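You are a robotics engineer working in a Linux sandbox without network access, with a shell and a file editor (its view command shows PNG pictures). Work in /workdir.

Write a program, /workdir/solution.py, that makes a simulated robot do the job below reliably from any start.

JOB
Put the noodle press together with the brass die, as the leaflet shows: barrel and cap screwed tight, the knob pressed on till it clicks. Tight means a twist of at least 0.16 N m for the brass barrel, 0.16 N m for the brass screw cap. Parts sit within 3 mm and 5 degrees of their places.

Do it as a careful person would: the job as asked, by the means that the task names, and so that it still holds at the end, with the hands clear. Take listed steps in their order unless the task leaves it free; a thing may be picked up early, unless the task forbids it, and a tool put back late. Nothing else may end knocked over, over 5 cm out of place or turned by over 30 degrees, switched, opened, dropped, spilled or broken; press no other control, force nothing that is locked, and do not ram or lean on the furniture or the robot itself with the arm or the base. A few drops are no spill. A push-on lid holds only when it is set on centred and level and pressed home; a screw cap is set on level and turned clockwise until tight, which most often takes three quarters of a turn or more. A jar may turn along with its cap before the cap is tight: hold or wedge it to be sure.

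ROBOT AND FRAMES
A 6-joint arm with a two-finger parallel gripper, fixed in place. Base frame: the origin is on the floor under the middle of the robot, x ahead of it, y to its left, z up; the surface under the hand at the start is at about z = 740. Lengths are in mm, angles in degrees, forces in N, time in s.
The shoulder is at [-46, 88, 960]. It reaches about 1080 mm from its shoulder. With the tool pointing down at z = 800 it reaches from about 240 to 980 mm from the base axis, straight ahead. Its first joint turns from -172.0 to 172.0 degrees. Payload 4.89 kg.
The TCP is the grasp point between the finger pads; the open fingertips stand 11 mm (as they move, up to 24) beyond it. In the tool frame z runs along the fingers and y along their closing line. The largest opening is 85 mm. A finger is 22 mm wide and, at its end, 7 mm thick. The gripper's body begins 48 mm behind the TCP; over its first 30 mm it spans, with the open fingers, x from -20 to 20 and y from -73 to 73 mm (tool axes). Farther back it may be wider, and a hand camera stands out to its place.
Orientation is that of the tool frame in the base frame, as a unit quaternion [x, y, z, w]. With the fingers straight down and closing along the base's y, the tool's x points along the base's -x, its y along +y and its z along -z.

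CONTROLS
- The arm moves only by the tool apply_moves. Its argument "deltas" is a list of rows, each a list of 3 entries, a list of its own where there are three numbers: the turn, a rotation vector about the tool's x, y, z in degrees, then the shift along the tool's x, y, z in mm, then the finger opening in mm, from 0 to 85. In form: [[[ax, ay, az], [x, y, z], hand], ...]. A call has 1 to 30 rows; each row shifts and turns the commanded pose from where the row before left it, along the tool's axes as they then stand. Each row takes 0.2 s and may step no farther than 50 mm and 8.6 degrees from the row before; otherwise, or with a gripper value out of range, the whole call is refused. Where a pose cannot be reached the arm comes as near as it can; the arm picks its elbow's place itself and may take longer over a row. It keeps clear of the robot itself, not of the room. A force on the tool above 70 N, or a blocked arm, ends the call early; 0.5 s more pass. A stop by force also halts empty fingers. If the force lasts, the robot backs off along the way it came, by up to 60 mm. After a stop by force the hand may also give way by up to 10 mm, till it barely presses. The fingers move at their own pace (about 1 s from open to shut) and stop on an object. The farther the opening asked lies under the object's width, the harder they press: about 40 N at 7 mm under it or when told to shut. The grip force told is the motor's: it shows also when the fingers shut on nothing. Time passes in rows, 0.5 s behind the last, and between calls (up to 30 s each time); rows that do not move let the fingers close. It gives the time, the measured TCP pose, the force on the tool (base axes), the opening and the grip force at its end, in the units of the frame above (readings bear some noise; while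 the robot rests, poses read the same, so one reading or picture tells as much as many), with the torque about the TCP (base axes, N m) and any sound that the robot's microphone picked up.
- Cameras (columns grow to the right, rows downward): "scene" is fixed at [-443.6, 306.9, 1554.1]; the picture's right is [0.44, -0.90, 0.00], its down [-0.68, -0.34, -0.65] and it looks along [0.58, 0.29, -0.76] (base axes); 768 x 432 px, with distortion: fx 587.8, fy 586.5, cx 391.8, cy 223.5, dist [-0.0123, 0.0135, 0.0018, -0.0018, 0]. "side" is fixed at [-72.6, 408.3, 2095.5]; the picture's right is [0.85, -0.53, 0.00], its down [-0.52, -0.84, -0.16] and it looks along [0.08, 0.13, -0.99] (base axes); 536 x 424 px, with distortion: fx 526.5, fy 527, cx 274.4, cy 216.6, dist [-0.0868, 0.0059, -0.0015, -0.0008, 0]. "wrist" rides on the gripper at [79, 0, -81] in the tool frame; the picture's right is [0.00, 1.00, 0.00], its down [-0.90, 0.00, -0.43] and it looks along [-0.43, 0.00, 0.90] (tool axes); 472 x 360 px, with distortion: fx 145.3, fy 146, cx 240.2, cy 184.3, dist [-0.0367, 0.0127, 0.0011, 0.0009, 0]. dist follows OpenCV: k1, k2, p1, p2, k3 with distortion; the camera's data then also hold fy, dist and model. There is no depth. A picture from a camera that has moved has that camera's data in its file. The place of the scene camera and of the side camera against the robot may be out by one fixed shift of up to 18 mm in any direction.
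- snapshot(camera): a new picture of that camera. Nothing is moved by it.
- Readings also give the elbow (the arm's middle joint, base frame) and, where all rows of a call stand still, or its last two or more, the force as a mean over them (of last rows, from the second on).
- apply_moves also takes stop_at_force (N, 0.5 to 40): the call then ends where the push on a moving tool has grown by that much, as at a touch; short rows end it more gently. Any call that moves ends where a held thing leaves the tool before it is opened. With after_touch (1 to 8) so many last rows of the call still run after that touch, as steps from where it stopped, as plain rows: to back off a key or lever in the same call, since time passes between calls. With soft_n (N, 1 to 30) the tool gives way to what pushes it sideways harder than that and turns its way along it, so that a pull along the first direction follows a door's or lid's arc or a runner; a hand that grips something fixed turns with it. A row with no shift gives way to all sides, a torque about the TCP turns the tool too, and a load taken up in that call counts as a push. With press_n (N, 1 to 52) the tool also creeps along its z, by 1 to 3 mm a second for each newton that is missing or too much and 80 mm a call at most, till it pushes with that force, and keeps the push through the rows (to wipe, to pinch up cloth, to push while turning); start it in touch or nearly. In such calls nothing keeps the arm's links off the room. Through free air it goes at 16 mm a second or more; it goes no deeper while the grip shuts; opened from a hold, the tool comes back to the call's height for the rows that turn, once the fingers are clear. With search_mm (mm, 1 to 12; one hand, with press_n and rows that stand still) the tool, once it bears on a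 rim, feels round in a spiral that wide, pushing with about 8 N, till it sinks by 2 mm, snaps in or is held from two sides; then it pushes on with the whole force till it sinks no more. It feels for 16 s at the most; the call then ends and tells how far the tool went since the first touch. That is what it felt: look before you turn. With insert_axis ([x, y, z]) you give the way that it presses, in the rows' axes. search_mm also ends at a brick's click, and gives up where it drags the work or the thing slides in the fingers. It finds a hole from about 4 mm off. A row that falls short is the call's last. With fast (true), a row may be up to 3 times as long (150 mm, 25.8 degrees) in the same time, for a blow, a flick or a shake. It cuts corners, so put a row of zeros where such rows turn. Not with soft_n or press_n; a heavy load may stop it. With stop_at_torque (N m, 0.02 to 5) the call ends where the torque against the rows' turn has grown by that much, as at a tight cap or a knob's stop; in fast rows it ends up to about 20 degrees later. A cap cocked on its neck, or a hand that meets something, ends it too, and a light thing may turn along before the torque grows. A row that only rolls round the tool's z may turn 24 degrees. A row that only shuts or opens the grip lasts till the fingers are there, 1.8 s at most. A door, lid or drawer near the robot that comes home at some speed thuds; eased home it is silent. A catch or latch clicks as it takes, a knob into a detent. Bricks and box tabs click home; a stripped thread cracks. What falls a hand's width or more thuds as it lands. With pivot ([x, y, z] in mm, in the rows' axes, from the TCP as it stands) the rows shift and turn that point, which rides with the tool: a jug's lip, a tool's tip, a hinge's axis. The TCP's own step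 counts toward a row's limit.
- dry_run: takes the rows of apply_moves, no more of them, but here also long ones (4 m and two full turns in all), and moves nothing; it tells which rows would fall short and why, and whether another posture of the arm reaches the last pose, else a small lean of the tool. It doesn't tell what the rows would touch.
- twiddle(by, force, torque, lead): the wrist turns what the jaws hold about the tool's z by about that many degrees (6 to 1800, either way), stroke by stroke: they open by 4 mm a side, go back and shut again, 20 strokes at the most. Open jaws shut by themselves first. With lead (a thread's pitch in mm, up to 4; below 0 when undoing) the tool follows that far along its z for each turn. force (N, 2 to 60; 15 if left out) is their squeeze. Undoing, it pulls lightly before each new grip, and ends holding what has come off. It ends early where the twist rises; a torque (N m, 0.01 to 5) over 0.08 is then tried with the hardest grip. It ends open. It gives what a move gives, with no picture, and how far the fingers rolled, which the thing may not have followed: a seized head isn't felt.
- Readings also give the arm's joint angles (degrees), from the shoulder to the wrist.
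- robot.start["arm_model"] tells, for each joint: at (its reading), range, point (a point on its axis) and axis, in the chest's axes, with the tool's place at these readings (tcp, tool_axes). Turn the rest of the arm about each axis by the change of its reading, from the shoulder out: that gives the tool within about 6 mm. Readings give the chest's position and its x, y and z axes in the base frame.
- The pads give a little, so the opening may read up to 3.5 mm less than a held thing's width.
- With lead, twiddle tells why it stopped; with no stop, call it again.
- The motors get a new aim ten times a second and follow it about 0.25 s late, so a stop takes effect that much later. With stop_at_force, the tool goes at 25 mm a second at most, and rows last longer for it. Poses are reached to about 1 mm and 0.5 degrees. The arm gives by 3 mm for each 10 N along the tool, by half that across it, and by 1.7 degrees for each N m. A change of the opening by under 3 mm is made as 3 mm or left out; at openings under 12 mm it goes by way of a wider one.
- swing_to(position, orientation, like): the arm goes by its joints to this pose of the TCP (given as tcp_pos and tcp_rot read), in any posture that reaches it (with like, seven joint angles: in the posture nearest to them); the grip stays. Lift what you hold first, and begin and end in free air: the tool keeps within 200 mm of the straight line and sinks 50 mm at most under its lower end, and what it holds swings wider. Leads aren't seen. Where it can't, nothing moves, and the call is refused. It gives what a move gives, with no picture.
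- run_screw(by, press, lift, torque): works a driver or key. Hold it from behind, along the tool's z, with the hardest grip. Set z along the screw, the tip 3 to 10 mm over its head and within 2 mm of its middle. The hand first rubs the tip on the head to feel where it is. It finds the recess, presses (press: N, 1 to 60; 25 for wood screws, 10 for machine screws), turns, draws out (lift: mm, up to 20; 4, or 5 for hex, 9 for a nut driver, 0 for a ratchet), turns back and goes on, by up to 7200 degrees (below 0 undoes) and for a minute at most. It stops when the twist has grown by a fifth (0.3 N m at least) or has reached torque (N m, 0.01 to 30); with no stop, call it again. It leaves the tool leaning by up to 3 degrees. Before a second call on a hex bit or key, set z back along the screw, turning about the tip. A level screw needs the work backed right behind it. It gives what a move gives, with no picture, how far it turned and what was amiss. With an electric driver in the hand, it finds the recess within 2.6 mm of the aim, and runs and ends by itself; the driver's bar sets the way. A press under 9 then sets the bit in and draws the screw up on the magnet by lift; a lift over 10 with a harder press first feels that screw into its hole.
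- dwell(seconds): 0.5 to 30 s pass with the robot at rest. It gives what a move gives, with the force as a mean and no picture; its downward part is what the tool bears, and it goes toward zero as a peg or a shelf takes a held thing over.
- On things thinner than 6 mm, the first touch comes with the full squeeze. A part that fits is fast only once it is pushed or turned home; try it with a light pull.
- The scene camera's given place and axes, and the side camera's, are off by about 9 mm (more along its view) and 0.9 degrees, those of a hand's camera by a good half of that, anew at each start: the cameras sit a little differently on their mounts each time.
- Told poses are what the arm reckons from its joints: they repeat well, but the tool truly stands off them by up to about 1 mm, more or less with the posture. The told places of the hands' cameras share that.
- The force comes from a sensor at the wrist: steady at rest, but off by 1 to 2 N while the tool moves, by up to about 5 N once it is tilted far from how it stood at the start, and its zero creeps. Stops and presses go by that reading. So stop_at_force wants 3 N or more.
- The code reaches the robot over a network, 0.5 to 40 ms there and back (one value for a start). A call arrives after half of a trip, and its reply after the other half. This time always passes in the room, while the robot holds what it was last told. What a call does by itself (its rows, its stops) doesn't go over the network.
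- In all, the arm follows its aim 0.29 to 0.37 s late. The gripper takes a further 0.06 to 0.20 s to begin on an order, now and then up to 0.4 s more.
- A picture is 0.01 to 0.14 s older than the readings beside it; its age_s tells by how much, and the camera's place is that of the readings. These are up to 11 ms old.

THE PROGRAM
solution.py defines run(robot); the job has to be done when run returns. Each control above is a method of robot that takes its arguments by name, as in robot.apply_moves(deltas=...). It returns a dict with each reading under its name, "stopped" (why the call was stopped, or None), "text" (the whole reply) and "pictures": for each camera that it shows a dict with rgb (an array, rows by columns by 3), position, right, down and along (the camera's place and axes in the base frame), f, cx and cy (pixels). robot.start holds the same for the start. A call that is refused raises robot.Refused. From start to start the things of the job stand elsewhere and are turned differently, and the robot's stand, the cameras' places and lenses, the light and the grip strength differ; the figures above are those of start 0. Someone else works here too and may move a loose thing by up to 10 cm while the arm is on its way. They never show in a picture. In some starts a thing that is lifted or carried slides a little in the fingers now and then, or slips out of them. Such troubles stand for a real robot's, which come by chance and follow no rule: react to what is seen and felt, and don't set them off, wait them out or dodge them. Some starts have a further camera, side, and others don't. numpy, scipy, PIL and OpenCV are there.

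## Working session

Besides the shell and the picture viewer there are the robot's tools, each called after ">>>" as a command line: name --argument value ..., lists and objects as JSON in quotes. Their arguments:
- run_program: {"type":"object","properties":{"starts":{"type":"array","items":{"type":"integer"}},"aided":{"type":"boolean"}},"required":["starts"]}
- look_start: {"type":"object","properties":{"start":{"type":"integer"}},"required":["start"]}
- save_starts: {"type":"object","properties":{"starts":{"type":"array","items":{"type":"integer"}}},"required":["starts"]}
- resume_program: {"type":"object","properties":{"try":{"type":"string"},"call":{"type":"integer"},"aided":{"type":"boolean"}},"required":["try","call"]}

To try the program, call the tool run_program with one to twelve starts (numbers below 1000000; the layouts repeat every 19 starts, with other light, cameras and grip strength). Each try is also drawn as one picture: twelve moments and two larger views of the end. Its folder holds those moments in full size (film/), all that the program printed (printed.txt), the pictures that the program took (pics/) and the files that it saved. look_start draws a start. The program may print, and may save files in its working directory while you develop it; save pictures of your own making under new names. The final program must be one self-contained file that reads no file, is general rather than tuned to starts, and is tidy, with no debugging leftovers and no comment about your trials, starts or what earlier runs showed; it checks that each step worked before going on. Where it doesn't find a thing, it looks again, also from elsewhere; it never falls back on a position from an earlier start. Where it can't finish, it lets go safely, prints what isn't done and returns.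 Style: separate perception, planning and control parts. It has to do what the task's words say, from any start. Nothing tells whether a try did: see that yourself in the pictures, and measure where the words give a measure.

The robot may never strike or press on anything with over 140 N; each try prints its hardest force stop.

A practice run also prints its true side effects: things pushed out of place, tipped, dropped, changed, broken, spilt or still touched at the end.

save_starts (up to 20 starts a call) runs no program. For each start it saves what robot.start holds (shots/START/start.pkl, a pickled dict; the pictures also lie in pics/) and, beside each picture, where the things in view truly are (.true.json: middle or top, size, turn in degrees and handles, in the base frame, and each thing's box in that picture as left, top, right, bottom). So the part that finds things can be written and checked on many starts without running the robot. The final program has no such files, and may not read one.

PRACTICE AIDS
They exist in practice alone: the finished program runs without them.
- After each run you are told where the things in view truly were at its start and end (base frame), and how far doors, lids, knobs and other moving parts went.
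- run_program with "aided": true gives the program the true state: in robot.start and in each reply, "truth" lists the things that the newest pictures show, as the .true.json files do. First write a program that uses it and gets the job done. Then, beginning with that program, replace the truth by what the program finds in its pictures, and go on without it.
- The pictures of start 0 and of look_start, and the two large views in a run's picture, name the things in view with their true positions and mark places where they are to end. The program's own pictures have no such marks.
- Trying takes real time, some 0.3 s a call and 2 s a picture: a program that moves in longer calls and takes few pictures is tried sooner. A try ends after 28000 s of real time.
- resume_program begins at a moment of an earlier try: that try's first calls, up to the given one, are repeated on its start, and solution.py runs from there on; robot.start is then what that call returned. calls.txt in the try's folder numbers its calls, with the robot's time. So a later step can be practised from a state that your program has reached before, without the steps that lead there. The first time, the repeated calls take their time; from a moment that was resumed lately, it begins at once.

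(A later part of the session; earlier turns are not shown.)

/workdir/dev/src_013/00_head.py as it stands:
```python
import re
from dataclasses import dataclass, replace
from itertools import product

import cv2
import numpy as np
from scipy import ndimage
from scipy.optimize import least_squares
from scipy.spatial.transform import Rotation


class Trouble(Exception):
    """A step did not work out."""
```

```bash
cd /workdir && ls src dev runs | head -120 && wc -l src/*.py && cat dev/build.sh
```

```text
dev:
build.sh
collect.py
crops.py
data.py
det.py
droptest.py
edge.py
fliptest.py
held.py
hook.py
kfit.py
mont.py
mos.py
ov.py
rd.py
replay.py
sabotage.py
shape.py
shape2.py
slide.py
src_013
t1.py
t2.py
t3.py
t46.py
t47.py
t48.py
t49.py
t50.py
t51.py
t52.py
t53.py
t54.py
t55.py
t56.py
t57.py
t58.py
t59.py
t60.py
t61.py
t62.py
t63.py
x1.py
x2.py
x3.py
x4.py
xlib.py

runs:
002_start18
003_start0
004_start2
005_start3
006_start3
007_start3
008_start3
009_start3
010_start11
010_start2
011_start17
011_start19
011_start20
011_start22
011_start23
011_start27
011_start29
011_start31
011_start33
011_start34
012_start29
012_start3
012_start31
013_start29
013_start38
013_start39
013_start40
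013_start42
013_start43
013_start44
013_start45
013_start46
013_start47
015_start46
016_start39
016_start42
016_start43
017_start48
017_start49
017_start50
017_start51
017_start52
017_start53
018_start39
018_start42
018_start43
018_start48
018_start49
018_start51
018_start52

src:
00_head.py
05_parts.py
10_geometry.py
20_view.py
22_calib.py
24_detect.py
26_scene.py
28_hand.py
30_kinematics.py
40_plan.py
50_arm.py
60_lookout.py
70_handler.py
80_job.py
   16 src/00_head.py
   78 src/05_parts.py
   79 src/10_geometry.py
  252 src/20_view.py
   41 src/22_calib.py
  163 src/24_detect.py
   82 src/26_scene.py
   67 src/28_hand.py
   81 src/30_kinematics.py
  203 src/40_plan.py
  121 src/50_arm.py
  127 src/60_lookout.py
   89 src/70_handler.py
  161 src/80_job.py
 1560 total
#!/bin/bash
cd /workdir; cat src/*.py > solution.py
[ "$1" = final ] || cat dev/hook.py $1 >> solution.py
python3 -m pyflakes solution.py 2>/dev/null; python3 -m py_compile solution.py && wc -l solution.py
```

```bash
cd /workdir && cat src/00_head.py src/05_parts.py src/10_geometry.py src/20_view.py
```

```text
import re
from copy import copy
from dataclasses import dataclass, replace
from itertools import product

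import cv2
import numpy as np
from scipy import ndimage
from scipy.optimize import least_squares
from scipy.spatial.transform import Rotation


class Trouble(Exception):
    """A step did not work out."""


# ----------------------------------------------------------------------------
# The parts and the leaflet's steps. Lengths in mm, angles in degrees.
# ----------------------------------------------------------------------------

@dataclass(frozen=True)
class Part:
    """A solid of revolution, as convex pieces of (height, radius)."""
    name: str
    colour: str
    pieces: tuple
    pinch: float = 0.0          # height at which it is gripped
    width: float = 0.0          # its width there
    slopes: tuple = (90.0,)     # how its axis can slope when it rests on the bench
    side_pinch: float = None    # another height at which to grip it when it has toppled
    rod: bool = False           # its last piece is a polished rod, which mirrors the bench
    hollow: tuple = None        # two radii between which its foot shows a dark hollow
    rim: tuple = None           # height and radius of a thin brass ring that faces up

    @property
    def height(self):
        return max(h for piece in self.pieces for h, _ in piece)

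    @property
    def radius(self):
        return max(r for piece in self.pieces for _, r in piece)

    def showing(self, axis):
        """What shows of it when its axis points this way: a lying rod only along its back, an upright one not."""
        if not self.rod:
            return self
        back = tuple((height, 0.8 * radius) for height, radius in self.pieces[-1])
        return replace(self, pieces=self.pieces[:-1] + ((back,) if axis[2] < 0.9 else ()))

    def pinch_at(self, slope):
        return self.side_pinch if self.side_pinch and slope != 90.0 else self.pinch

    def next_slope(self, slope):
        """The most upright rest that one turn of the wrist can bring it to."""
        return max(other for other in self.slopes if other - slope < 105.0)


@dataclass(frozen=True)
class Step:
    """How a part goes onto the stand. Heights are over the bench."""
    part: Part
    clear: float        # the top of what is already there
    touch: float        # the part's foot where it first bears
    top: float          # its top when it is home
    push: float         # force that ends the descent
    lead: float = 0.0   # pitch, if it is screwed
    press: float = 5.0  # force on its top at the end
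    aside: float = 0.0  # how far from the axis the top can be touched
    clicks: bool = False


STAND = Part("stand", "green", (((0, 68), (8, 68)), ((65, 44), (73, 44), (75, 42))))
DIE = Part("brass die", "brass", (((0, 22), (7.5, 21.6), (9.5, 19.5)),), 5.0, 43.3, (90.0, 0.0))
BARREL = Part("barrel", "brass", (((0, 29), (7, 29)), ((7, 24.6), (72.5, 24.8), (74.5, 23.3))), 52.0, 50.8,
              (90.0, -3.3, -90.0), rim=(75.0, 23.5))
PLUNGER = Part("plunger", "white", (((0, 21.6), (11.5, 22)), ((11.5, 6), (108, 6))), 92.0, 11.6,
               (90.0, -9.4), side_pinch=60.0, rod=True)
CAP = Part("cap", "brass", (((0, 29.3), (11.5, 29.2), (13, 28.2)),), 7.0, 58.0, (90.0, 0.0, -90.0),
           hollow=(20.0, 28.0))
KNOB = Part("knob", "red", (((0, 12), (15, 12)), ((15, 20), (25, 19.2), (28, 13), (30, 4))), 20.0, 39.6,
            (90.0, 28.0, -5.7, -90.0), hollow=(-9.0, 9.0))
NECK = (83.0, 23.6)
BENCH = 740.0
TWIST = 0.24    # N m; half as much again as counts as tight

STEPS = (
    Step(DIE, clear=83.0, touch=79.0, top=88.0, push=5.0, press=15.0),
    Step(BARREL, clear=88.0, touch=83.0, top=153.0, push=6.0, lead=1.7, aside=24.0),
    Step(PLUNGER, clear=153.0, touch=88.0, top=196.0, push=12.0, press=15.0),
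    Step(CAP, clear=196.0, touch=150.0, top=159.0, push=6.0, lead=1.7, aside=24.0),
    Step(KNOB, clear=196.0, touch=185.0, top=214.0, push=6.0, press=52.0, clicks=True),
)


# ----------------------------------------------------------------------------
# Geometry
# ----------------------------------------------------------------------------

UP = np.array([0.0, 0.0, 1.0])


def unit(v):
    return v / np.linalg.norm(v)


def heading(angle):
    """The level unit vector at this angle (degrees) from the base's x."""
    return np.array([np.cos(np.radians(angle)), np.sin(np.radians(angle)), 0.0])


def bearing(v):
    return np.degrees(np.arctan2(v[1], v[0]))


def wrap(angle):
    return (angle + 180.0) % 360.0 - 180.0


def at(xy, z):
    return np.array([xy[0], xy[1], z], float)


def span(a, b):
    """Distance between two places, seen from above."""
    return float(np.hypot(a[0] - b[0], a[1] - b[1]))


def turn(rotvec):
    """Rotation matrix of a rotation vector in degrees."""
    return Rotation.from_rotvec(rotvec, degrees=True).as_matrix()


def turn_between(a, b):
    """Rotation vector (degrees, in the axes of a) that takes frame a to frame b."""
    return Rotation.from_matrix(a.T @ b).as_rotvec(degrees=True)


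def tilt_to(axis):
    """The smallest rotation that takes UP to this axis."""
    normal = np.cross(UP, axis)
    size = np.linalg.norm(normal)
    if size < 1e-9:
        return np.eye(3) if axis[2] > 0 else np.diag([1.0, -1.0, -1.0])
    return turn(normal / size * np.degrees(np.arctan2(size, axis[2])))


def pointing_down(yaw, lean=0.0):
    """Tool axes: camera side toward `yaw`; the fingertips lean toward that side by `lean`."""
    x = heading(yaw)
    return np.column_stack([x, np.cross(-UP, x), -UP]) @ turn([0.0, lean, 0.0])


@dataclass(frozen=True)
class Pose:
    """Where a part is: the middle of its foot, and its axis from foot to top."""
    foot: np.ndarray
    axis: np.ndarray

    def point(self, height):
        return self.foot + height * self.axis

    def in_frame(self, pos, rot):
        return Pose(rot.T @ (self.foot - pos), rot.T @ self.axis)

    def from_frame(self, pos, rot):
        return Pose(pos + rot @ self.foot, rot @ self.axis)


def finger_reach(opening):
    """How far the fingertips stand beyond the TCP."""
    return float(np.interp(opening, [10, 30, 44, 58, 70, 85], [24.4, 23.7, 22.1, 19.5, 16.3, 10.9]))


# ----------------------------------------------------------------------------
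# Perception
# ----------------------------------------------------------------------------

def ramp(x, low, high):
    return np.clip((x - low) / (high - low), 0.0, 1.0)


def sample(image, pixels):
    """Bilinear lookup at an array (rows, columns, 2) of pixel places."""
    pixels = np.clip(pixels, -1e4, 1e4).astype(np.float32)
    return cv2.remap(image, pixels[..., 0], pixels[..., 1], cv2.INTER_LINEAR, borderValue=0)


def tints(rgb):
    """The picture as log brightness, and as log red and log blue against green."""
    red, green, blue = np.log(cv2.GaussianBlur(rgb.astype(np.float32), (0, 0), 0.8) + 4.0).transpose(2, 0, 1)
    return green, red - green, blue - green


def wood_tint(rgb, where=None):
    """The commonest warm tint among these pixels, or among the bright ones of the picture: that of the bench."""
    light, red, blue = tints(rgb)
    weights = (red - blue > 0.2) * np.exp(2.0 * light) if where is None else (red - blue > 0.05) * where
    counts, reds, blues = np.histogram2d(red.ravel(), blue.ravel(), (60, 70), [[-0.1, 0.5], [-0.65, 0.05]],
                                         weights=(weights * (light > 3.5)).ravel())
    i, j = np.unravel_index(ndimage.gaussian_filter(counts, 2.0).argmax(), counts.shape)
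    return reds[i] + 0.005, blues[j] + 0.005


def colour_classes(rgb, tint):
    """Soft masks of the materials, judged against the wood of the bench, which has about this tint."""
    light, red, blue = tints(rgb)
    off = np.hypot(red - tint[0], blue - tint[1]) + (light < 4.0)
    typical = off <= max(0.06, np.percentile(off, 1.0))
    u, v = red - np.median(red[typical]), blue - np.median(blue[typical])
    level = light - np.median(light[typical])
    glare = ramp(light - np.percentile(light, 99.95), -0.128, -0.062) * ramp(level, 0.2, 0.3) * ramp(-u, 0.04, 0.09)
    yellow = ramp(0.6 * ramp(level, 0.2, 1.2) - v, 0.24, 0.46) * ramp(-v, 0.0, 0.08)
    yellow *= ramp(u, -0.3, -0.2) * ramp(-u, -0.7, -0.5)
    classes = {
        "brass": np.maximum(yellow, glare * (0.6 + 0.4 * ramp(-v, -0.1, 0.0))),
        "red": ramp(u, 0.2, 0.45) * ramp(v, -0.35, -0.2),
        "green": ramp(-u, 0.14, 0.26) * ramp(v, -0.3, -0.15) * ramp(-v, -0.4, -0.3) * ramp(level, -1.5, -1.1),
        "white": ramp(v, 0.05, 0.12) * ramp(u, -0.26, -0.2) * ramp(-u, -0.05, 0.0) * ramp(level, -0.7, -0.4),
        "wood": ramp(-np.hypot(u / 0.8, v), -0.11, -0.07) * ramp(level, -1.1, -0.8) * (1.0 - glare),
    }
    return {name: mask.astype(np.float32) for name, mask in classes.items()}


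class View:
    """A picture with its camera model."""

    def __init__(self, picture, mount=np.zeros(6), hand=None, tint=None):
        self.rgb = np.asarray(picture["rgb"], np.float32)
        self.classes = colour_classes(self.rgb, tint or wood_tint(self.rgb))
        self.focal = np.array([picture["f"], picture.get("fy", picture["f"])])
        self.centre = np.array([picture["cx"], picture["cy"]])
        self.dist = np.array(picture.get("dist", np.zeros(5)), float)
        told = np.column_stack([picture["right"], picture["down"], picture["along"]])
        self.told = np.array(picture["position"], float), Rotation.from_matrix(told).as_matrix()
        self.hand = hand
        self.remount(mount)
        self.mask_hand()

    def remount(self, mount):
        """Applies a shift and a turn, in the camera's axes, to its told place."""
        position, axes = self.told
        self.position, self.axes = position + axes @ mount[:3], axes @ turn(mount[3:])

    def mask_hand(self):
        """Marks the pixels that the hand (given as spheres) leaves clear."""
        height, width = self.rgb.shape[:2]
        clear = np.ones((height // 2, width // 2), bool)
        if self.hand is not None:
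            rays = self.rays(np.dstack(np.meshgrid(np.arange(0.5, width, 2), np.arange(0.5, height, 2))))
            for *middle, radius in self.hand:
                offset = np.array(middle) - self.position
                if offset @ offset > (radius + 8.0) ** 2:
                    clear &= rays @ offset < np.sqrt(offset @ offset - radius ** 2)
        self.clear = cv2.resize(clear.astype(np.float32), (width, height))
        self.clear[[0, 1, -2, -1], :] = self.clear[:, [0, 1, -2, -1]] = 0.0

    def without(self, part, pose):
        """This view with the part masked out."""
        view = copy(self)
        view.clear = self.clear * ~cover(self, part, pose)
        return view

    def project(self, points):
        local = (points - self.position) @ self.axes
        depth = np.maximum(local[..., 2], 0.3 * np.hypot(local[..., 0], local[..., 1]) + 1e-6)
        x, y = local[..., 0] / depth, local[..., 1] / depth
        k1, k2, p1, p2, k3 = self.dist
        r2 = x * x + y * y
        scale = 1.0 + r2 * (k1 + r2 * (k2 + r2 * k3))
        return np.stack([x * scale + 2 * p1 * x * y + p2 * (r2 + 2 * x * x),
                         y * scale + 2 * p2 * x * y + p1 * (r2 + 2 * y * y)], -1) * self.focal + self.centre

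    def rays(self, pixels):
        flat = ((pixels - self.centre) / self.focal).reshape(-1, 1, 2)
        flat = cv2.undistortPoints(flat, np.eye(3), self.dist).reshape(-1, 2)
        rays = np.column_stack([flat, np.ones(len(flat))]) @ self.axes.T
        return (rays / np.linalg.norm(rays, axis=1, keepdims=True)).reshape(pixels.shape[:-1] + (3,))

    def on_level(self, pixel, z):
        """Where a pixel's ray meets this height; None if it looks too flat."""
        ray = self.rays(np.asarray(pixel, float))
        return self.position + ray * (z - self.position[2]) / ray[2] if ray[2] < -0.25 else None


def circle(pose, height, radius, count=48):
    angles = np.linspace(0.0, 2 * np.pi, count, endpoint=False)
    flat = np.column_stack([radius * np.cos(angles), radius * np.sin(angles), np.full(count, height)])
    return pose.foot + flat @ tilt_to(pose.axis).T


def hulls(view, part, pose):
    """For each convex piece, the points of its surface that form its outline in this view."""
    result = []
    for piece in part.pieces:
        points = np.vstack([circle(pose, h, r) for h, r in piece])
        sight = (points - view.position) @ tilt_to(unit(points.mean(0) - view.position))
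        flat = 100.0 * sight[:, :2] / np.maximum(sight[:, 2:], 1.0)
        result.append(points[cv2.convexHull(flat.astype(np.float32), returnPoints=False)[:, 0]])
    return result


def cover(view, part, pose, border=3):
    """Mask of the pixels that the part takes up, with a border."""
    mask = np.zeros(view.clear.shape, np.uint8)
    for loop in hulls(view, part, pose):
        cv2.fillPoly(mask, [np.round(view.project(loop)).astype(np.int32)], 1)
    return cv2.dilate(mask, np.ones((2 * border + 1,) * 2, np.uint8)) > 0


def outline(view, part, pose):
    """Points on the part's silhouette, with their outward directions in the picture."""
    loops = hulls(view, part, pose)
    polygons = [view.project(loop).astype(np.float32) for loop in loops]
    points, normals = [], []
    for index, (loop, polygon) in enumerate(zip(loops, polygons)):
        closed = np.vstack([loop, loop[:1]])
        run = np.r_[0.0, np.cumsum(np.linalg.norm(np.diff(view.project(closed), axis=0), axis=1))]
        stops = np.linspace(0.0, run[-1], int(np.clip(run[-1] / 2.0, 24, 100)), endpoint=False)
        dense = np.column_stack([np.interp(stops, run, closed[:, k]) for k in range(3)])
        pixels = view.project(dense)
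        tangent = np.roll(pixels, -1, 0) - np.roll(pixels, 1, 0)
        normal = tangent[:, ::-1] * [1.0, -1.0] / (np.linalg.norm(tangent, axis=1, keepdims=True) + 1e-9)
        normal *= np.sign(np.sum(normal * (pixels - pixels.mean(0))))
        keep = sample(view.clear, pixels[None])[0] > 0.5
        for other in polygons[:index] + polygons[index + 1:]:
            keep &= np.array([cv2.pointPolygonTest(other, (x, y), True) < -0.3 for x, y in pixels])
        points.append(dense[keep])
        normals.append(normal[keep])
    return np.vstack(points), np.vstack(normals)


@dataclass
class Edges:
    """Model points, the pixels where the picture shows them, and along which direction that was sought."""
    view: View
    points: np.ndarray
    pixels: np.ndarray
    normals: np.ndarray
    weights: np.ndarray

    def errors(self, points):
        return np.sum((self.view.project(points) - self.pixels) * self.normals, axis=1)

    def agreement(self):
        """The share of the points that have an edge of the picture within a pixel."""
        agrees = (np.abs(self.errors(self.points)) < 1.0) & (self.weights > 0.2)
        return float(agrees.mean()) if len(agrees) > 8 else 0.0


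def find_edges(view, part, pose, reach):
    """Seeks the outline within `reach` pixels: by colour class from afar or on a polished rod, else by contrast."""
    points, normals = outline(view, part, pose)
    if not len(points):
        return Edges(view, points, np.zeros((0, 2)), normals, np.zeros(0))
    pixels = view.project(points)
    steps = np.arange(-reach - 2.0, reach + 2.01, 0.25)
    lines = pixels[:, None] + normals[:, None] * steps[None, :, None]
    if reach > 2.0 or part.rod and pose.axis[2] < 0.9:
        strength = -ndimage.gaussian_filter1d(sample(view.classes[part.colour], lines), 4.0, order=1) / 0.08
    else:
        colours = sample(view.rgb, lines) + 4.0
        own = colours[:, (steps > -3.0) & (steps < -1.0)].mean(axis=1, keepdims=True)
        own /= np.linalg.norm(own, axis=2, keepdims=True)
        slope = ndimage.gaussian_filter1d(colours, 2.0, axis=1, order=1) * 4.0
        shade = np.sum(slope * own, axis=2, keepdims=True)
        strength = np.sqrt(0.1 * shade[..., 0] ** 2 + np.sum((slope - shade * own) ** 2, axis=2)) / 8.0
    best = np.argmax(strength * np.exp(-0.5 * (steps / reach) ** 2), axis=1)
    rows = np.arange(len(best))
    for _ in range(3):
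        best = np.clip(best, 1, len(steps) - 2)
        best = best - 1 + np.argmax(strength[rows[:, None], best[:, None] + [-1, 0, 1]], axis=1)
    best = np.clip(best, 1, len(steps) - 2)
    before, peak, after = (strength[rows, best + k] for k in (-1, 0, 1))
    offset = steps[best] + 0.125 * np.clip((after - before) / np.maximum(2 * peak - before - after, 1e-6), -1, 1)
    weights = ramp(peak, 0.2, 0.8) * (np.abs(offset) <= reach + 0.5)
    return Edges(view, points, pixels + normals * offset[:, None], normals, weights)


def find_rim(view, pose, rim):
    """Seeks the middle line of a thin brass ring that faces the camera."""
    height, radius = rim
    points = circle(pose, height, radius)
    pixels = view.project(points)
    across = view.project(circle(pose, height, radius + 1.0)) - pixels
    normals = across / np.linalg.norm(across, axis=1, keepdims=True)
    steps = np.arange(-5.0, 5.01, 0.25)
    colour = sample(view.rgb, pixels[:, None] + normals[:, None] * steps[None, :, None])
    shine = sum(np.maximum(signal - np.maximum(signal[:, :1], signal[:, -1:]), 0.0)
                for signal in (colour[..., 0] - colour[..., 2], 0.6 * colour[..., 0]))
    peak = shine.max(axis=1)
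    ridge = np.maximum(shine - 0.3 * peak[:, None], 0.0) + 1e-6
    offset = ridge @ steps / ridge.sum(axis=1)
    weights = ramp(peak, 8.0, 25.0) * (sample(view.clear, pixels[None])[0] > 0.5)
    return Edges(view, points, pixels + normals * offset[:, None], normals, weights)


def best_edges(view, part, pose, reach):
    """The part's rim where the camera looks straight down on it, otherwise its outline."""
    if part.rim and reach <= 3.0 and unit(view.position - pose.point(part.rim[0])) @ pose.axis > 0.98:
        return find_rim(view, pose, part.rim)
    return find_edges(view, part, pose, reach)


def solve_edges(edges, make_pose, start):
    """Adjusts the parameters of a pose so that its edge points fall on the edges found."""
    origin = make_pose(start)
    back = tilt_to(origin.axis)

    def errors(values):
        pose = make_pose(values)
        rotation = back @ tilt_to(back.T @ pose.axis) @ back.T
        points = pose.foot + (edges.points - origin.foot) @ rotation.T
        return np.r_[edges.weights * edges.errors(points), 0.05 * (values - start)]

    return least_squares(errors, start, loss="soft_l1", f_scale=0.4, max_nfev=12).x


def fit(view, part, make_pose, start, reaches=(6.0, 4.0, 3.0, 1.5, 1.0)):
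    """Fits the part to the picture. Returns the pose's parameters and the share of the edges that agree."""
    values = np.array(start, float)
    for reach in reaches:
        values = solve_edges(best_edges(view, part, make_pose(values), reach), make_pose, values)
    return values, best_edges(view, part, make_pose(values), 1.5).agreement()
```

```bash
cd /workdir && cat src/22_calib.py src/24_detect.py src/26_scene.py src/28_hand.py src/30_kinematics.py
```

```text
def stand_edges(view, pose, reach):
    """The stand's outline, and its neck where the camera looks straight down on it."""
    groups = [find_edges(view, STAND, pose, reach)]
    if reach <= 3.0 and span(view.position, pose.foot) < 35.0:
        groups.append(find_rim(view, pose, NECK))
    return groups


def tint_round(view, place):
    """The tint of the bench, taken close round the stand."""
    patch = Part("bench", "wood", (((0, 130), (1, 130)),))
    return wood_tint(view.rgb, cover(view, patch, Pose(place, UP)) * view.clear)


def calibrate(views, place):
    """Finds how the hand camera really sits, from views of the stand all round.

    Returns the mount correction, the stand's place and the worst view's agreement with them."""
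    values = np.r_[place[:2], np.zeros(6)]
    stiffness = np.array([0.0, 0.0, 0.05, 0.05, 0.05, 0.5, 0.5, 0.5])

    def apply(values):
        for view in views:
            view.remount(values[2:])
        return Pose(at(values, BENCH), UP)

    for reach in (12.0, 8.0, 4.0, 3.0, 1.5, 1.0):
        pose = apply(values)
        groups = [g for view in views for g in stand_edges(view, pose, reach)]

        def errors(values):
            shift = apply(values).foot - pose.foot
            return np.concatenate([g.weights * g.errors(g.points + shift) for g in groups] + [values * stiffness])

        values = least_squares(errors, values, loss="soft_l1", f_scale=0.3, max_nfev=15).x
    pose = apply(values)
    for view in views:
        view.mask_hand()
    return values[2:], pose, min(find_edges(view, STAND, pose, 1.5).agreement() for view in views)


def resting(part, slope):
    """The part's poses on the bench with its axis at this slope, by (x, y, heading) of its middle."""
    rise, run = np.sin(np.radians(slope)), np.cos(np.radians(slope))
    lowest = min(h * rise - r * run for piece in part.pieces for h, r in piece)

    def pose(values):
        axis = run * heading(values[2]) + rise * UP
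        return Pose(at(values[:2] - axis[:2] * part.height / 2.0, BENCH - lowest), axis)

    return pose


@dataclass
class Sighting:
    """A part resting on the bench, as some picture suggests."""
    part: Part
    slope: float
    values: np.ndarray
    belief: float = 0.3
    agrees: float = 0.0

    @property
    def pose(self):
        return resting(self.part, self.slope)(self.values)

    @property
    def shape(self):
        return self.part.showing(self.pose.axis)

    def refit(self, view, reaches=(6.0, 4.0, 3.0, 1.5, 1.0)):
        values, agrees = fit(view, self.shape, resting(self.part, self.slope), self.values, reaches)
        return replace(self, values=values, agrees=agrees)

    def stays(self, view):
        """Whether a new view still shows the part there."""
        shown = likeness(view, self.part, self.pose) or 0.0
        return shown > 0.4 and span(self.refit(view).values, self.values) < 5.0

    def weigh(self, view):
        """Moves the belief toward what this view shows; the nearer the view, the more."""
        shown = likeness(view, self.part, self.pose)
        if shown is not None:
            nearness = 200.0 / np.linalg.norm(view.position - self.pose.foot)
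            self.belief += np.clip(nearness ** 1.5, 0.15, 0.7) * (shown - self.belief)

    def repeats(self, other):
        return (self.part, self.slope) == (other.part, other.slope) and span(self.values, other.values) < 8.0 \
            and self.pose.axis @ other.pose.axis > 0.9


def tip_shows(view, part, pose):
    """Whether the end of an upright rod stands out as a spot: 1 or 0, or in between where one cannot tell."""
    tip, beyond = (view.project(circle(pose, height, 3.5, 8))[None] for height in (part.height, part.height + 22.0))
    disc = view.project(circle(pose, 0.0, 1.3 * part.radius)).astype(np.float32)
    if sample(view.clear, tip).min() < 0.5 or cv2.pointPolygonTest(disc, tuple(tip[0].mean(axis=0)), False) > 0:
        return 0.35
    return max(sample(mask, tip).max() * (1.0 - 0.65 * sample(mask, beyond).mean())
               for mask in (view.classes[part.colour], 1.0 - view.classes["wood"]))


def hollow_shows(view, part, pose, end):
    """Whether the part's end at this height shows a dark hollow, from 0 to 1."""
    spokes = view.project(np.array([circle(pose, end, radius, 16) for radius in np.linspace(*part.hollow, 12)]))
    light = sample(view.rgb, spokes)[..., :2].sum(axis=2)
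    dips = 1.0 - light.min(axis=0) / (np.minimum(light[0], light[-1]) + 1.0)
    seen = sample(view.clear, spokes).min(axis=0) > 0.5
    return ramp(dips[seen].mean(), 0.06, 0.14) if seen.any() else 0.5


def marks_agree(view, part, pose):
    """How well the small marks show that tell a part from its look-alikes and one of its ends from the other."""
    facing = unit(view.position - pose.foot) @ pose.axis
    if part.rod and pose.axis[2] > 0.9:
        return tip_shows(view, part, pose)
    if part.hollow and facing > 0.7:
        return 1.0 - hollow_shows(view, part, pose, part.height)
    if part.hollow and facing < -0.7:
        return hollow_shows(view, part, pose, 0.0)
    return 1.0


def likeness(view, part, pose):
    """How well the part's colour reaches its outline and ends there; None where it is out of sight."""
    shape = part.showing(pose.axis)
    points, normals = outline(view, shape, pose)
    if len(points) < 16:
        return None
    slack = max(2.0, 0.1 * part.radius * view.focal[0] / np.linalg.norm(view.position - pose.foot))
    pixels = view.project(points)[:, None] + normals[:, None] * np.array([-slack, slack, slack + 2.0])[:, None]
    colour, wood = sample(view.classes[part.colour], pixels), sample(view.classes["wood"], pixels)
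    edge = np.clip(colour[:, 0] - colour[:, 1], 0.0, 1.0).mean()
    on_bench = ramp(wood[:, 2].mean(), 0.1, 0.6)
    return float(edge * (0.3 + 0.7 * marks_agree(view, part, pose)) * (0.3 + 0.7 * on_bench))


def area_and_centre(pixels):
    moments = cv2.moments(cv2.convexHull(pixels.astype(np.float32)))
    area = max(moments["m00"], 1e-6)
    return area, np.array([moments["m10"], moments["m01"]]) / area


def laid_over(view, part, slope, angle, centre):
    """The sighting whose outline is centred on this pixel, and that outline's area; None if there is none."""
    sighting = Sighting(part, slope, angle * UP)
    level = sighting.pose.point(sighting.shape.height / 2.0)[2]
    place = view.on_level(centre, level)
    if place is None:
        return None, 0.0
    sighting.values = at(place, angle)
    area, middle = area_and_centre(view.project(np.vstack(hulls(view, sighting.shape, sighting.pose))))
    shown = view.on_level(middle, level)
    sighting.values = at(place if shown is None else 2.0 * place - shown, angle)
    return sighting, area


def best_headings(view, part, slope, contour):
    """The lying sighting that best covers a patch, and the best one that points the other way."""
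    patch = cv2.drawContours(np.zeros(view.clear.shape, np.uint8), [contour], 0, 1, -1) > 0
    centre, rated = area_and_centre(contour)[1], []
    for angle in range(0, 360, 15):
        sighting = laid_over(view, part, slope, angle, centre)[0]
        mask = cover(view, sighting.shape, sighting.pose, 0)
        rated.append((np.count_nonzero(mask & patch) / np.count_nonzero(mask | patch), sighting))
    rated.sort(key=lambda item: -item[0])
    opposite = next(item for item in rated if abs(wrap(item[1].values[2] - rated[0][1].values[2])) > 120.0)
    return [sighting for overlap, sighting in (rated[0], opposite) if overlap > 0.45]


def proposals(view, part):
    """Poses of the part that would explain a patch of its colour."""
    mask = (view.classes[part.colour] * view.clear > 0.5).astype(np.uint8)
    found = []
    for contour, slope in product(cv2.findContours(mask, cv2.RETR_EXTERNAL, cv2.CHAIN_APPROX_NONE)[0], part.slopes):
        area, centre = area_and_centre(contour)
        if area < 20.0:
            continue
        rough = [laid_over(view, part, slope, angle, centre) for angle in ((0,) if abs(slope) == 90.0 else (0, 60, 120))]
        if not any(0.45 * expected < area < 1.8 * expected for _, expected in rough):
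            continue
        for start in [rough[0][0]] if abs(slope) == 90.0 else best_headings(view, part, slope, contour):
            sighting = start.refit(view, (5.0, 3.0, 1.5))
            if (likeness(view, part, sighting.pose) or 0.0) > 0.3:
                found.append(sighting)
    return found


def fit_held(view, part, pose, side, start):
    """Fits a held part that may have slid down by some mm and tipped by some degrees about the closing line `side`.

    Returns these two numbers, and by how many pixels its outline has clearly moved from `start`."""
    def slid(values):
        axis = turn(values[1] * side) @ pose.axis
        return Pose(pose.point(part.pinch) - values[0] * UP - part.pinch * axis, axis)

    shape = part.showing(pose.axis)
    values, agrees = fit(view, shape, slid, start, (10.0, 6.0, 4.0, 3.0, 1.5, 1.0))
    if agrees < max(0.65, best_edges(view, shape, slid(start), 1.5).agreement() + 0.2):
        return values, 0.0
    before, after = (view.project(np.vstack([circle(slid(v), h, part.radius, 8) for h in (0.0, shape.height)]))
                     for v in (start, values))
    return values, float(np.linalg.norm(after - before, axis=1).max())


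class Scene:
    """What the hand camera has shown: where the loose parts are, and where the bench is bare."""

    CELL, CELLS = 4.0, 340

    def __init__(self, stand):
        self.stand = stand
        self.loose = [STAND] + [step.part for step in STEPS]
        self.mounted = []
        self.sightings, self.doubted, self.recent = [], [], []
        self.corner = stand.foot[:2] - self.CELL * self.CELLS / 2.0
        x, y = self.corner[:, None, None] + self.CELL * np.indices((self.CELLS, self.CELLS))
        self.grid = np.dstack([x, y, np.full(x.shape, BENCH)])
        self.bare, self.steepness = np.zeros(x.shape, bool), np.full(x.shape, 0.3)

    def track(self, view):
        """Weighs the sightings so far against a new view, and adds what it suggests."""
        self.recent = self.recent[-5:] + [view]
        for sighting in self.sightings:
            sighting.weigh(view)
        for part in self.loose:
            for sighting in proposals(view, part):
                for earlier in self.recent:
                    sighting.weigh(earlier)
                self.sightings.append(sighting)
        kept = []
        for sighting in sorted(self.sightings, key=lambda s: -s.belief):
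            if sighting.belief > 0.15 and not any(sighting.repeats(other) for other in kept):
                kept.append(sighting)
        self.sightings = kept
        stand = self.best().get(STAND)
        if stand and stand.belief > 0.4 and span(stand.values, self.stand.foot) > 6.0:
            self.stand = stand.pose

    def best(self):
        """The likeliest sighting of each loose part, no two in one place."""
        chosen = {}
        for sighting in sorted(self.sightings, key=lambda s: -s.belief * 0.5 ** sum(map(s.repeats, self.doubted))):
            if sighting.part not in chosen and all(
                    span(sighting.values, other.values) > 0.7 * (sighting.part.radius + other.part.radius)
                    for other in chosen.values()):
                chosen[sighting.part] = sighting
        return chosen

    def measure(self, view, guess):
        """The part's exact pose in a view from straight above a guess, and how well the view bears it out (0 to 2)."""
        near = [s.refit(view) for s in self.sightings if s.part is guess.part and span(s.values, guess.values) < 30.0]
        rated = [(s, s.agrees + min(likeness(view, s.part, s.pose) or 0.0, 0.2 + s.agrees)) for s in near]
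        return max(rated, key=lambda item: item[1] + item[0].belief, default=(None, 0.0))

    def solids(self):
        """The parts whose places are known, as (part, pose)."""
        known = [(part, s.pose) for part, s in self.best().items() if part is not STAND and s.belief > 0.25]
        known += [(step.part, Pose(self.stand.point(step.top - step.part.height), UP)) for step in self.mounted]
        return known + [(STAND, self.stand)]

    def chart(self, view):
        """Notes where the view shows wood or known parts, unless a steeper view has shown the place."""
        bare = view.classes["wood"] > 0.5
        for part, pose in self.solids():
            bare |= cover(view, part, pose)
        pixels, sight = view.project(self.grid), view.position - self.grid
        steepness = sight[..., 2] / np.linalg.norm(sight, axis=2)
        shown = (sample(view.clear, pixels) > 0.9) & (steepness > np.maximum(self.steepness - 0.05, 0.3))
        self.bare[shown] = sample(bare.astype(np.float32), pixels)[shown] > 0.5
        self.steepness[shown] = steepness[shown]

    def remove(self, sighting):
        """The part has been picked up from there."""
        self.loose.remove(sighting.part)
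        self.sightings = [s for s in self.sightings
                          if s.part is not sighting.part and span(s.values, sighting.values) > sighting.part.radius]

    def restore(self, part, sighting=None):
        """The part is loose again; the sighting tells where, if that is known."""
        if part not in self.loose:
            self.loose.append(part)
        self.recent = []
        if sighting:
            self.sightings.insert(0, sighting)


# ----------------------------------------------------------------------------
# Planning
# ----------------------------------------------------------------------------

CAMERA_OUT = 79.0


def hand_spheres(opening):
    """The hand as spheres (x, y, z, radius) in the tool frame."""
    half, tip = opening / 2.0, finger_reach(opening)
    finger = [(x, half + 3.5, tip - back, 4.5) for x in (-7.5, 0.0, 7.5) for back in (4.0, 10.0)]
    finger += [(x, half + side, tip - back, radius) for x in (-6.0, 6.0) for side, back, radius in
               ((5.0, 18.0, 6.5), (6.5, 27.0, 7.5), (8.0, 36.0, 9.0), (20.0, 46.0, 12.0))]
    finger += [(x, y, z, radius) for x in (-8.0, 8.0) for y, z, radius in
               ((half + 3.0, tip - 48.0, 12.0), (half / 2 + 8.0, tip - 62.0, 13.0),
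                (max(half + 20.0, 48.0), -50.0, 13.0), (max(half + 16.0, 50.0), -70.0, 15.0))]
    finger += [(0.0, 18.0, -68.0, 21.0), (0.0, 38.0, -75.0, 20.0)]
    body = [(0, 0, -70, 22), (0, 0, -110, 42), (0, 0, -150, 42), (0, 0, -195, 42), (-47, 0, -102, 29),
            (84, 0, -92, 23), (56, 0, -108, 13)]
    return np.array(finger + [(x, -y, z, r) for x, y, z, r in finger] + body, float)


def part_spheres(part, pose):
    spheres = []
    for piece in part.pieces:
        heights, radius = [h for h, _ in piece], max(r for _, r in piece)
        inset = min(radius / 2.0, np.ptp(heights) / 2.0)
        for height in np.linspace(min(heights) + inset, max(heights) - inset, int(np.ptp(heights) / radius) + 1):
            spheres.append(np.r_[pose.point(height), radius + 1.0])
    return np.array(spheres)


def placed(spheres, pos, rot):
    return np.column_stack([pos + spheres[:, :3] @ rot.T, spheres[:, 3]])


class Room:
    """Free space over the bench. Known parts are solids; whatever else hides the wood may be tall."""

    EDGE, RISE, TALLEST = 55.0, 2.0, 275.0

    def __init__(self, scene, without=None):
        hidden = ndimage.binary_opening(~scene.bare, np.ones((2, 2)))
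        self.outside = scene.CELL * (ndimage.distance_transform_edt(~hidden)
                                     - ndimage.distance_transform_edt(hidden) - np.where(hidden, -0.5, 0.5))
        self.corner, self.cell = scene.corner, scene.CELL
        self.solids = [(part, pose) for part, pose in scene.solids() if part is not without]
        self.solids.append((Part("neck", "brass", (((0, 44), (70, 44)), ((70, 26), (NECK[0], 26)))), scene.stand))
        self.cylinders = np.array([
            np.r_[pose.foot, pose.axis, piece[0][0], piece[-1][0], max(r for _, r in piece)]
            for part, pose in self.solids for piece in part.pieces])

    def clearance(self, spheres):
        """The smallest gap between these spheres and anything that stands on the bench."""
        cells = (spheres[:, :2] - self.corner).T / self.cell
        aside, height = ndimage.map_coordinates(self.outside, cells, order=1, mode="nearest"), spheres[:, 2] - BENCH
        slanted = (self.RISE * aside + height - self.EDGE) / np.hypot(self.RISE, 1.0)
        unknown = np.max([aside, slanted, height - self.TALLEST], axis=0)
        foot, axis, (low, high, radius) = self.cylinders[:, :3], self.cylinders[:, 3:6], self.cylinders[:, 6:].T
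        offset = spheres[:, None, :3] - foot
        along = np.sum(offset * axis, axis=2)
        out = np.linalg.norm(offset - along[..., None] * axis, axis=2) - radius
        beyond = np.maximum(low - along, along - high)
        known = np.hypot(np.maximum(out, 0), np.maximum(beyond, 0)) + np.minimum(np.maximum(out, beyond), 0)
        return float(np.min(np.minimum(unknown, known.min(axis=1)) - spheres[:, 3]))


class Kinematics:
    """Closed-form model of the arm with its elbow up, built from the told joint axes."""

    def __init__(self, start):
        model = start["arm_model"]
        points = np.array(model["point"]) + start["chest position"]
        axes = np.array(model["axis"])
        tcp = np.array(model["tcp"]) + start["chest position"]
        side, tool_z = unit(axes[1]), unit(axes[6])
        wrist = points[6] + tool_z * ((points[5] - points[6]) @ tool_z)

        def across(v):
            return np.linalg.norm(v - side * (v @ side))

        self.base = at(points[0], points[1][2])
        self.upper = across(points[3] - points[1])
        self.fore = across(points[4] - points[3])
        self.offset = (wrist - self.base) @ side
        self.link = across(wrist - points[4])
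        self.tool = np.linalg.norm(tcp - wrist)
        self.limits = np.array(model["range"])[[0, 3, 6]]

    def swivel(self, point):
        """Angle of the first joint that puts the wrist over this point."""
        distance = max(span(point, self.base), self.offset + 1.0)
        return bearing(point - self.base) - np.degrees(np.arcsin(self.offset / distance))

    def yaw(self, point, spin):
        """Yaw of a hand over this point when the last joint reads `spin`."""
        return self.swivel(point) + 180.0 - spin

    def solve(self, pos, rot):
        """(last joint's angle, elbow and wrist centres) for a pose; None if it is out of reach."""
        wrist = pos - self.tool * rot[:, 2]
        swivel = self.swivel(wrist)
        out, side = heading(swivel), heading(swivel + 90.0)
        link = unit(np.cross(rot[:, 2], side))
        bend = wrist - self.link * link
        ahead, height = (bend - self.base) @ out, bend[2] - self.base[2]
        stretch = np.hypot(ahead, height)
        cosine = (stretch ** 2 - self.upper ** 2 - self.fore ** 2) / (2 * self.upper * self.fore)
        elbow_angle = np.degrees(np.arccos(np.clip(cosine, -1.0, 1.0)))
        spin = np.degrees(np.arctan2(np.cross(-link, rot[:, 0]) @ rot[:, 2], -link @ rot[:, 0]))
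        angles = np.array([wrap(swivel), elbow_angle, spin])
        margins = np.array([5.0, 10.0, 6.0])
        if ahead < 0 or np.any(angles < self.limits[:, 0] + margins) \
                or np.any(angles > self.limits[:, 1] - margins):
            return None
        rise = np.arctan2(height, ahead) + np.arcsin(self.fore * np.sin(np.radians(elbow_angle)) / stretch)
        elbow = self.base + self.upper * (np.cos(rise) * out + np.sin(rise) * UP)
        return spin, np.array([elbow, self.base + ahead * out + height * UP, bend, wrist])

    def reaches(self, pos, rot):
        return self.solve(pos, rot) is not None

    def within_reach(self, pos, rot):
        """The position itself, or the nearest one toward the base that the arm can reach."""
        inward = unit(at(self.base - pos, 0.0))
        for pull in np.arange(0.0, 250.0, 5.0):
            if self.reaches(pos + pull * inward, rot):
                return pos + pull * inward
        return pos

    def between(self, start, end):
        """A function giving the poses from one pose to another, the way round the last joint allows."""
        def split(pos, rot):
            tilt = tilt_to(-rot[:, 2])
            neutral = self.yaw(pos - self.tool * rot[:, 2], 0.0)
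            yaw = neutral + wrap(bearing((tilt.T @ rot)[:, 0]) - neutral)
            return np.r_[pos, Rotation.from_matrix(tilt).as_rotvec(degrees=True), yaw]

        first, last = split(*start), split(*end)

        def pose(fraction):
            mix = first + fraction * (last - first)
            return mix[:3], turn(mix[3:6]) @ pointing_down(mix[6])

        turned = np.linalg.norm(last[3:6] - first[3:6]) + abs(last[6] - first[6])
        return pose, np.linalg.norm(last[:3] - first[:3]), turned
```

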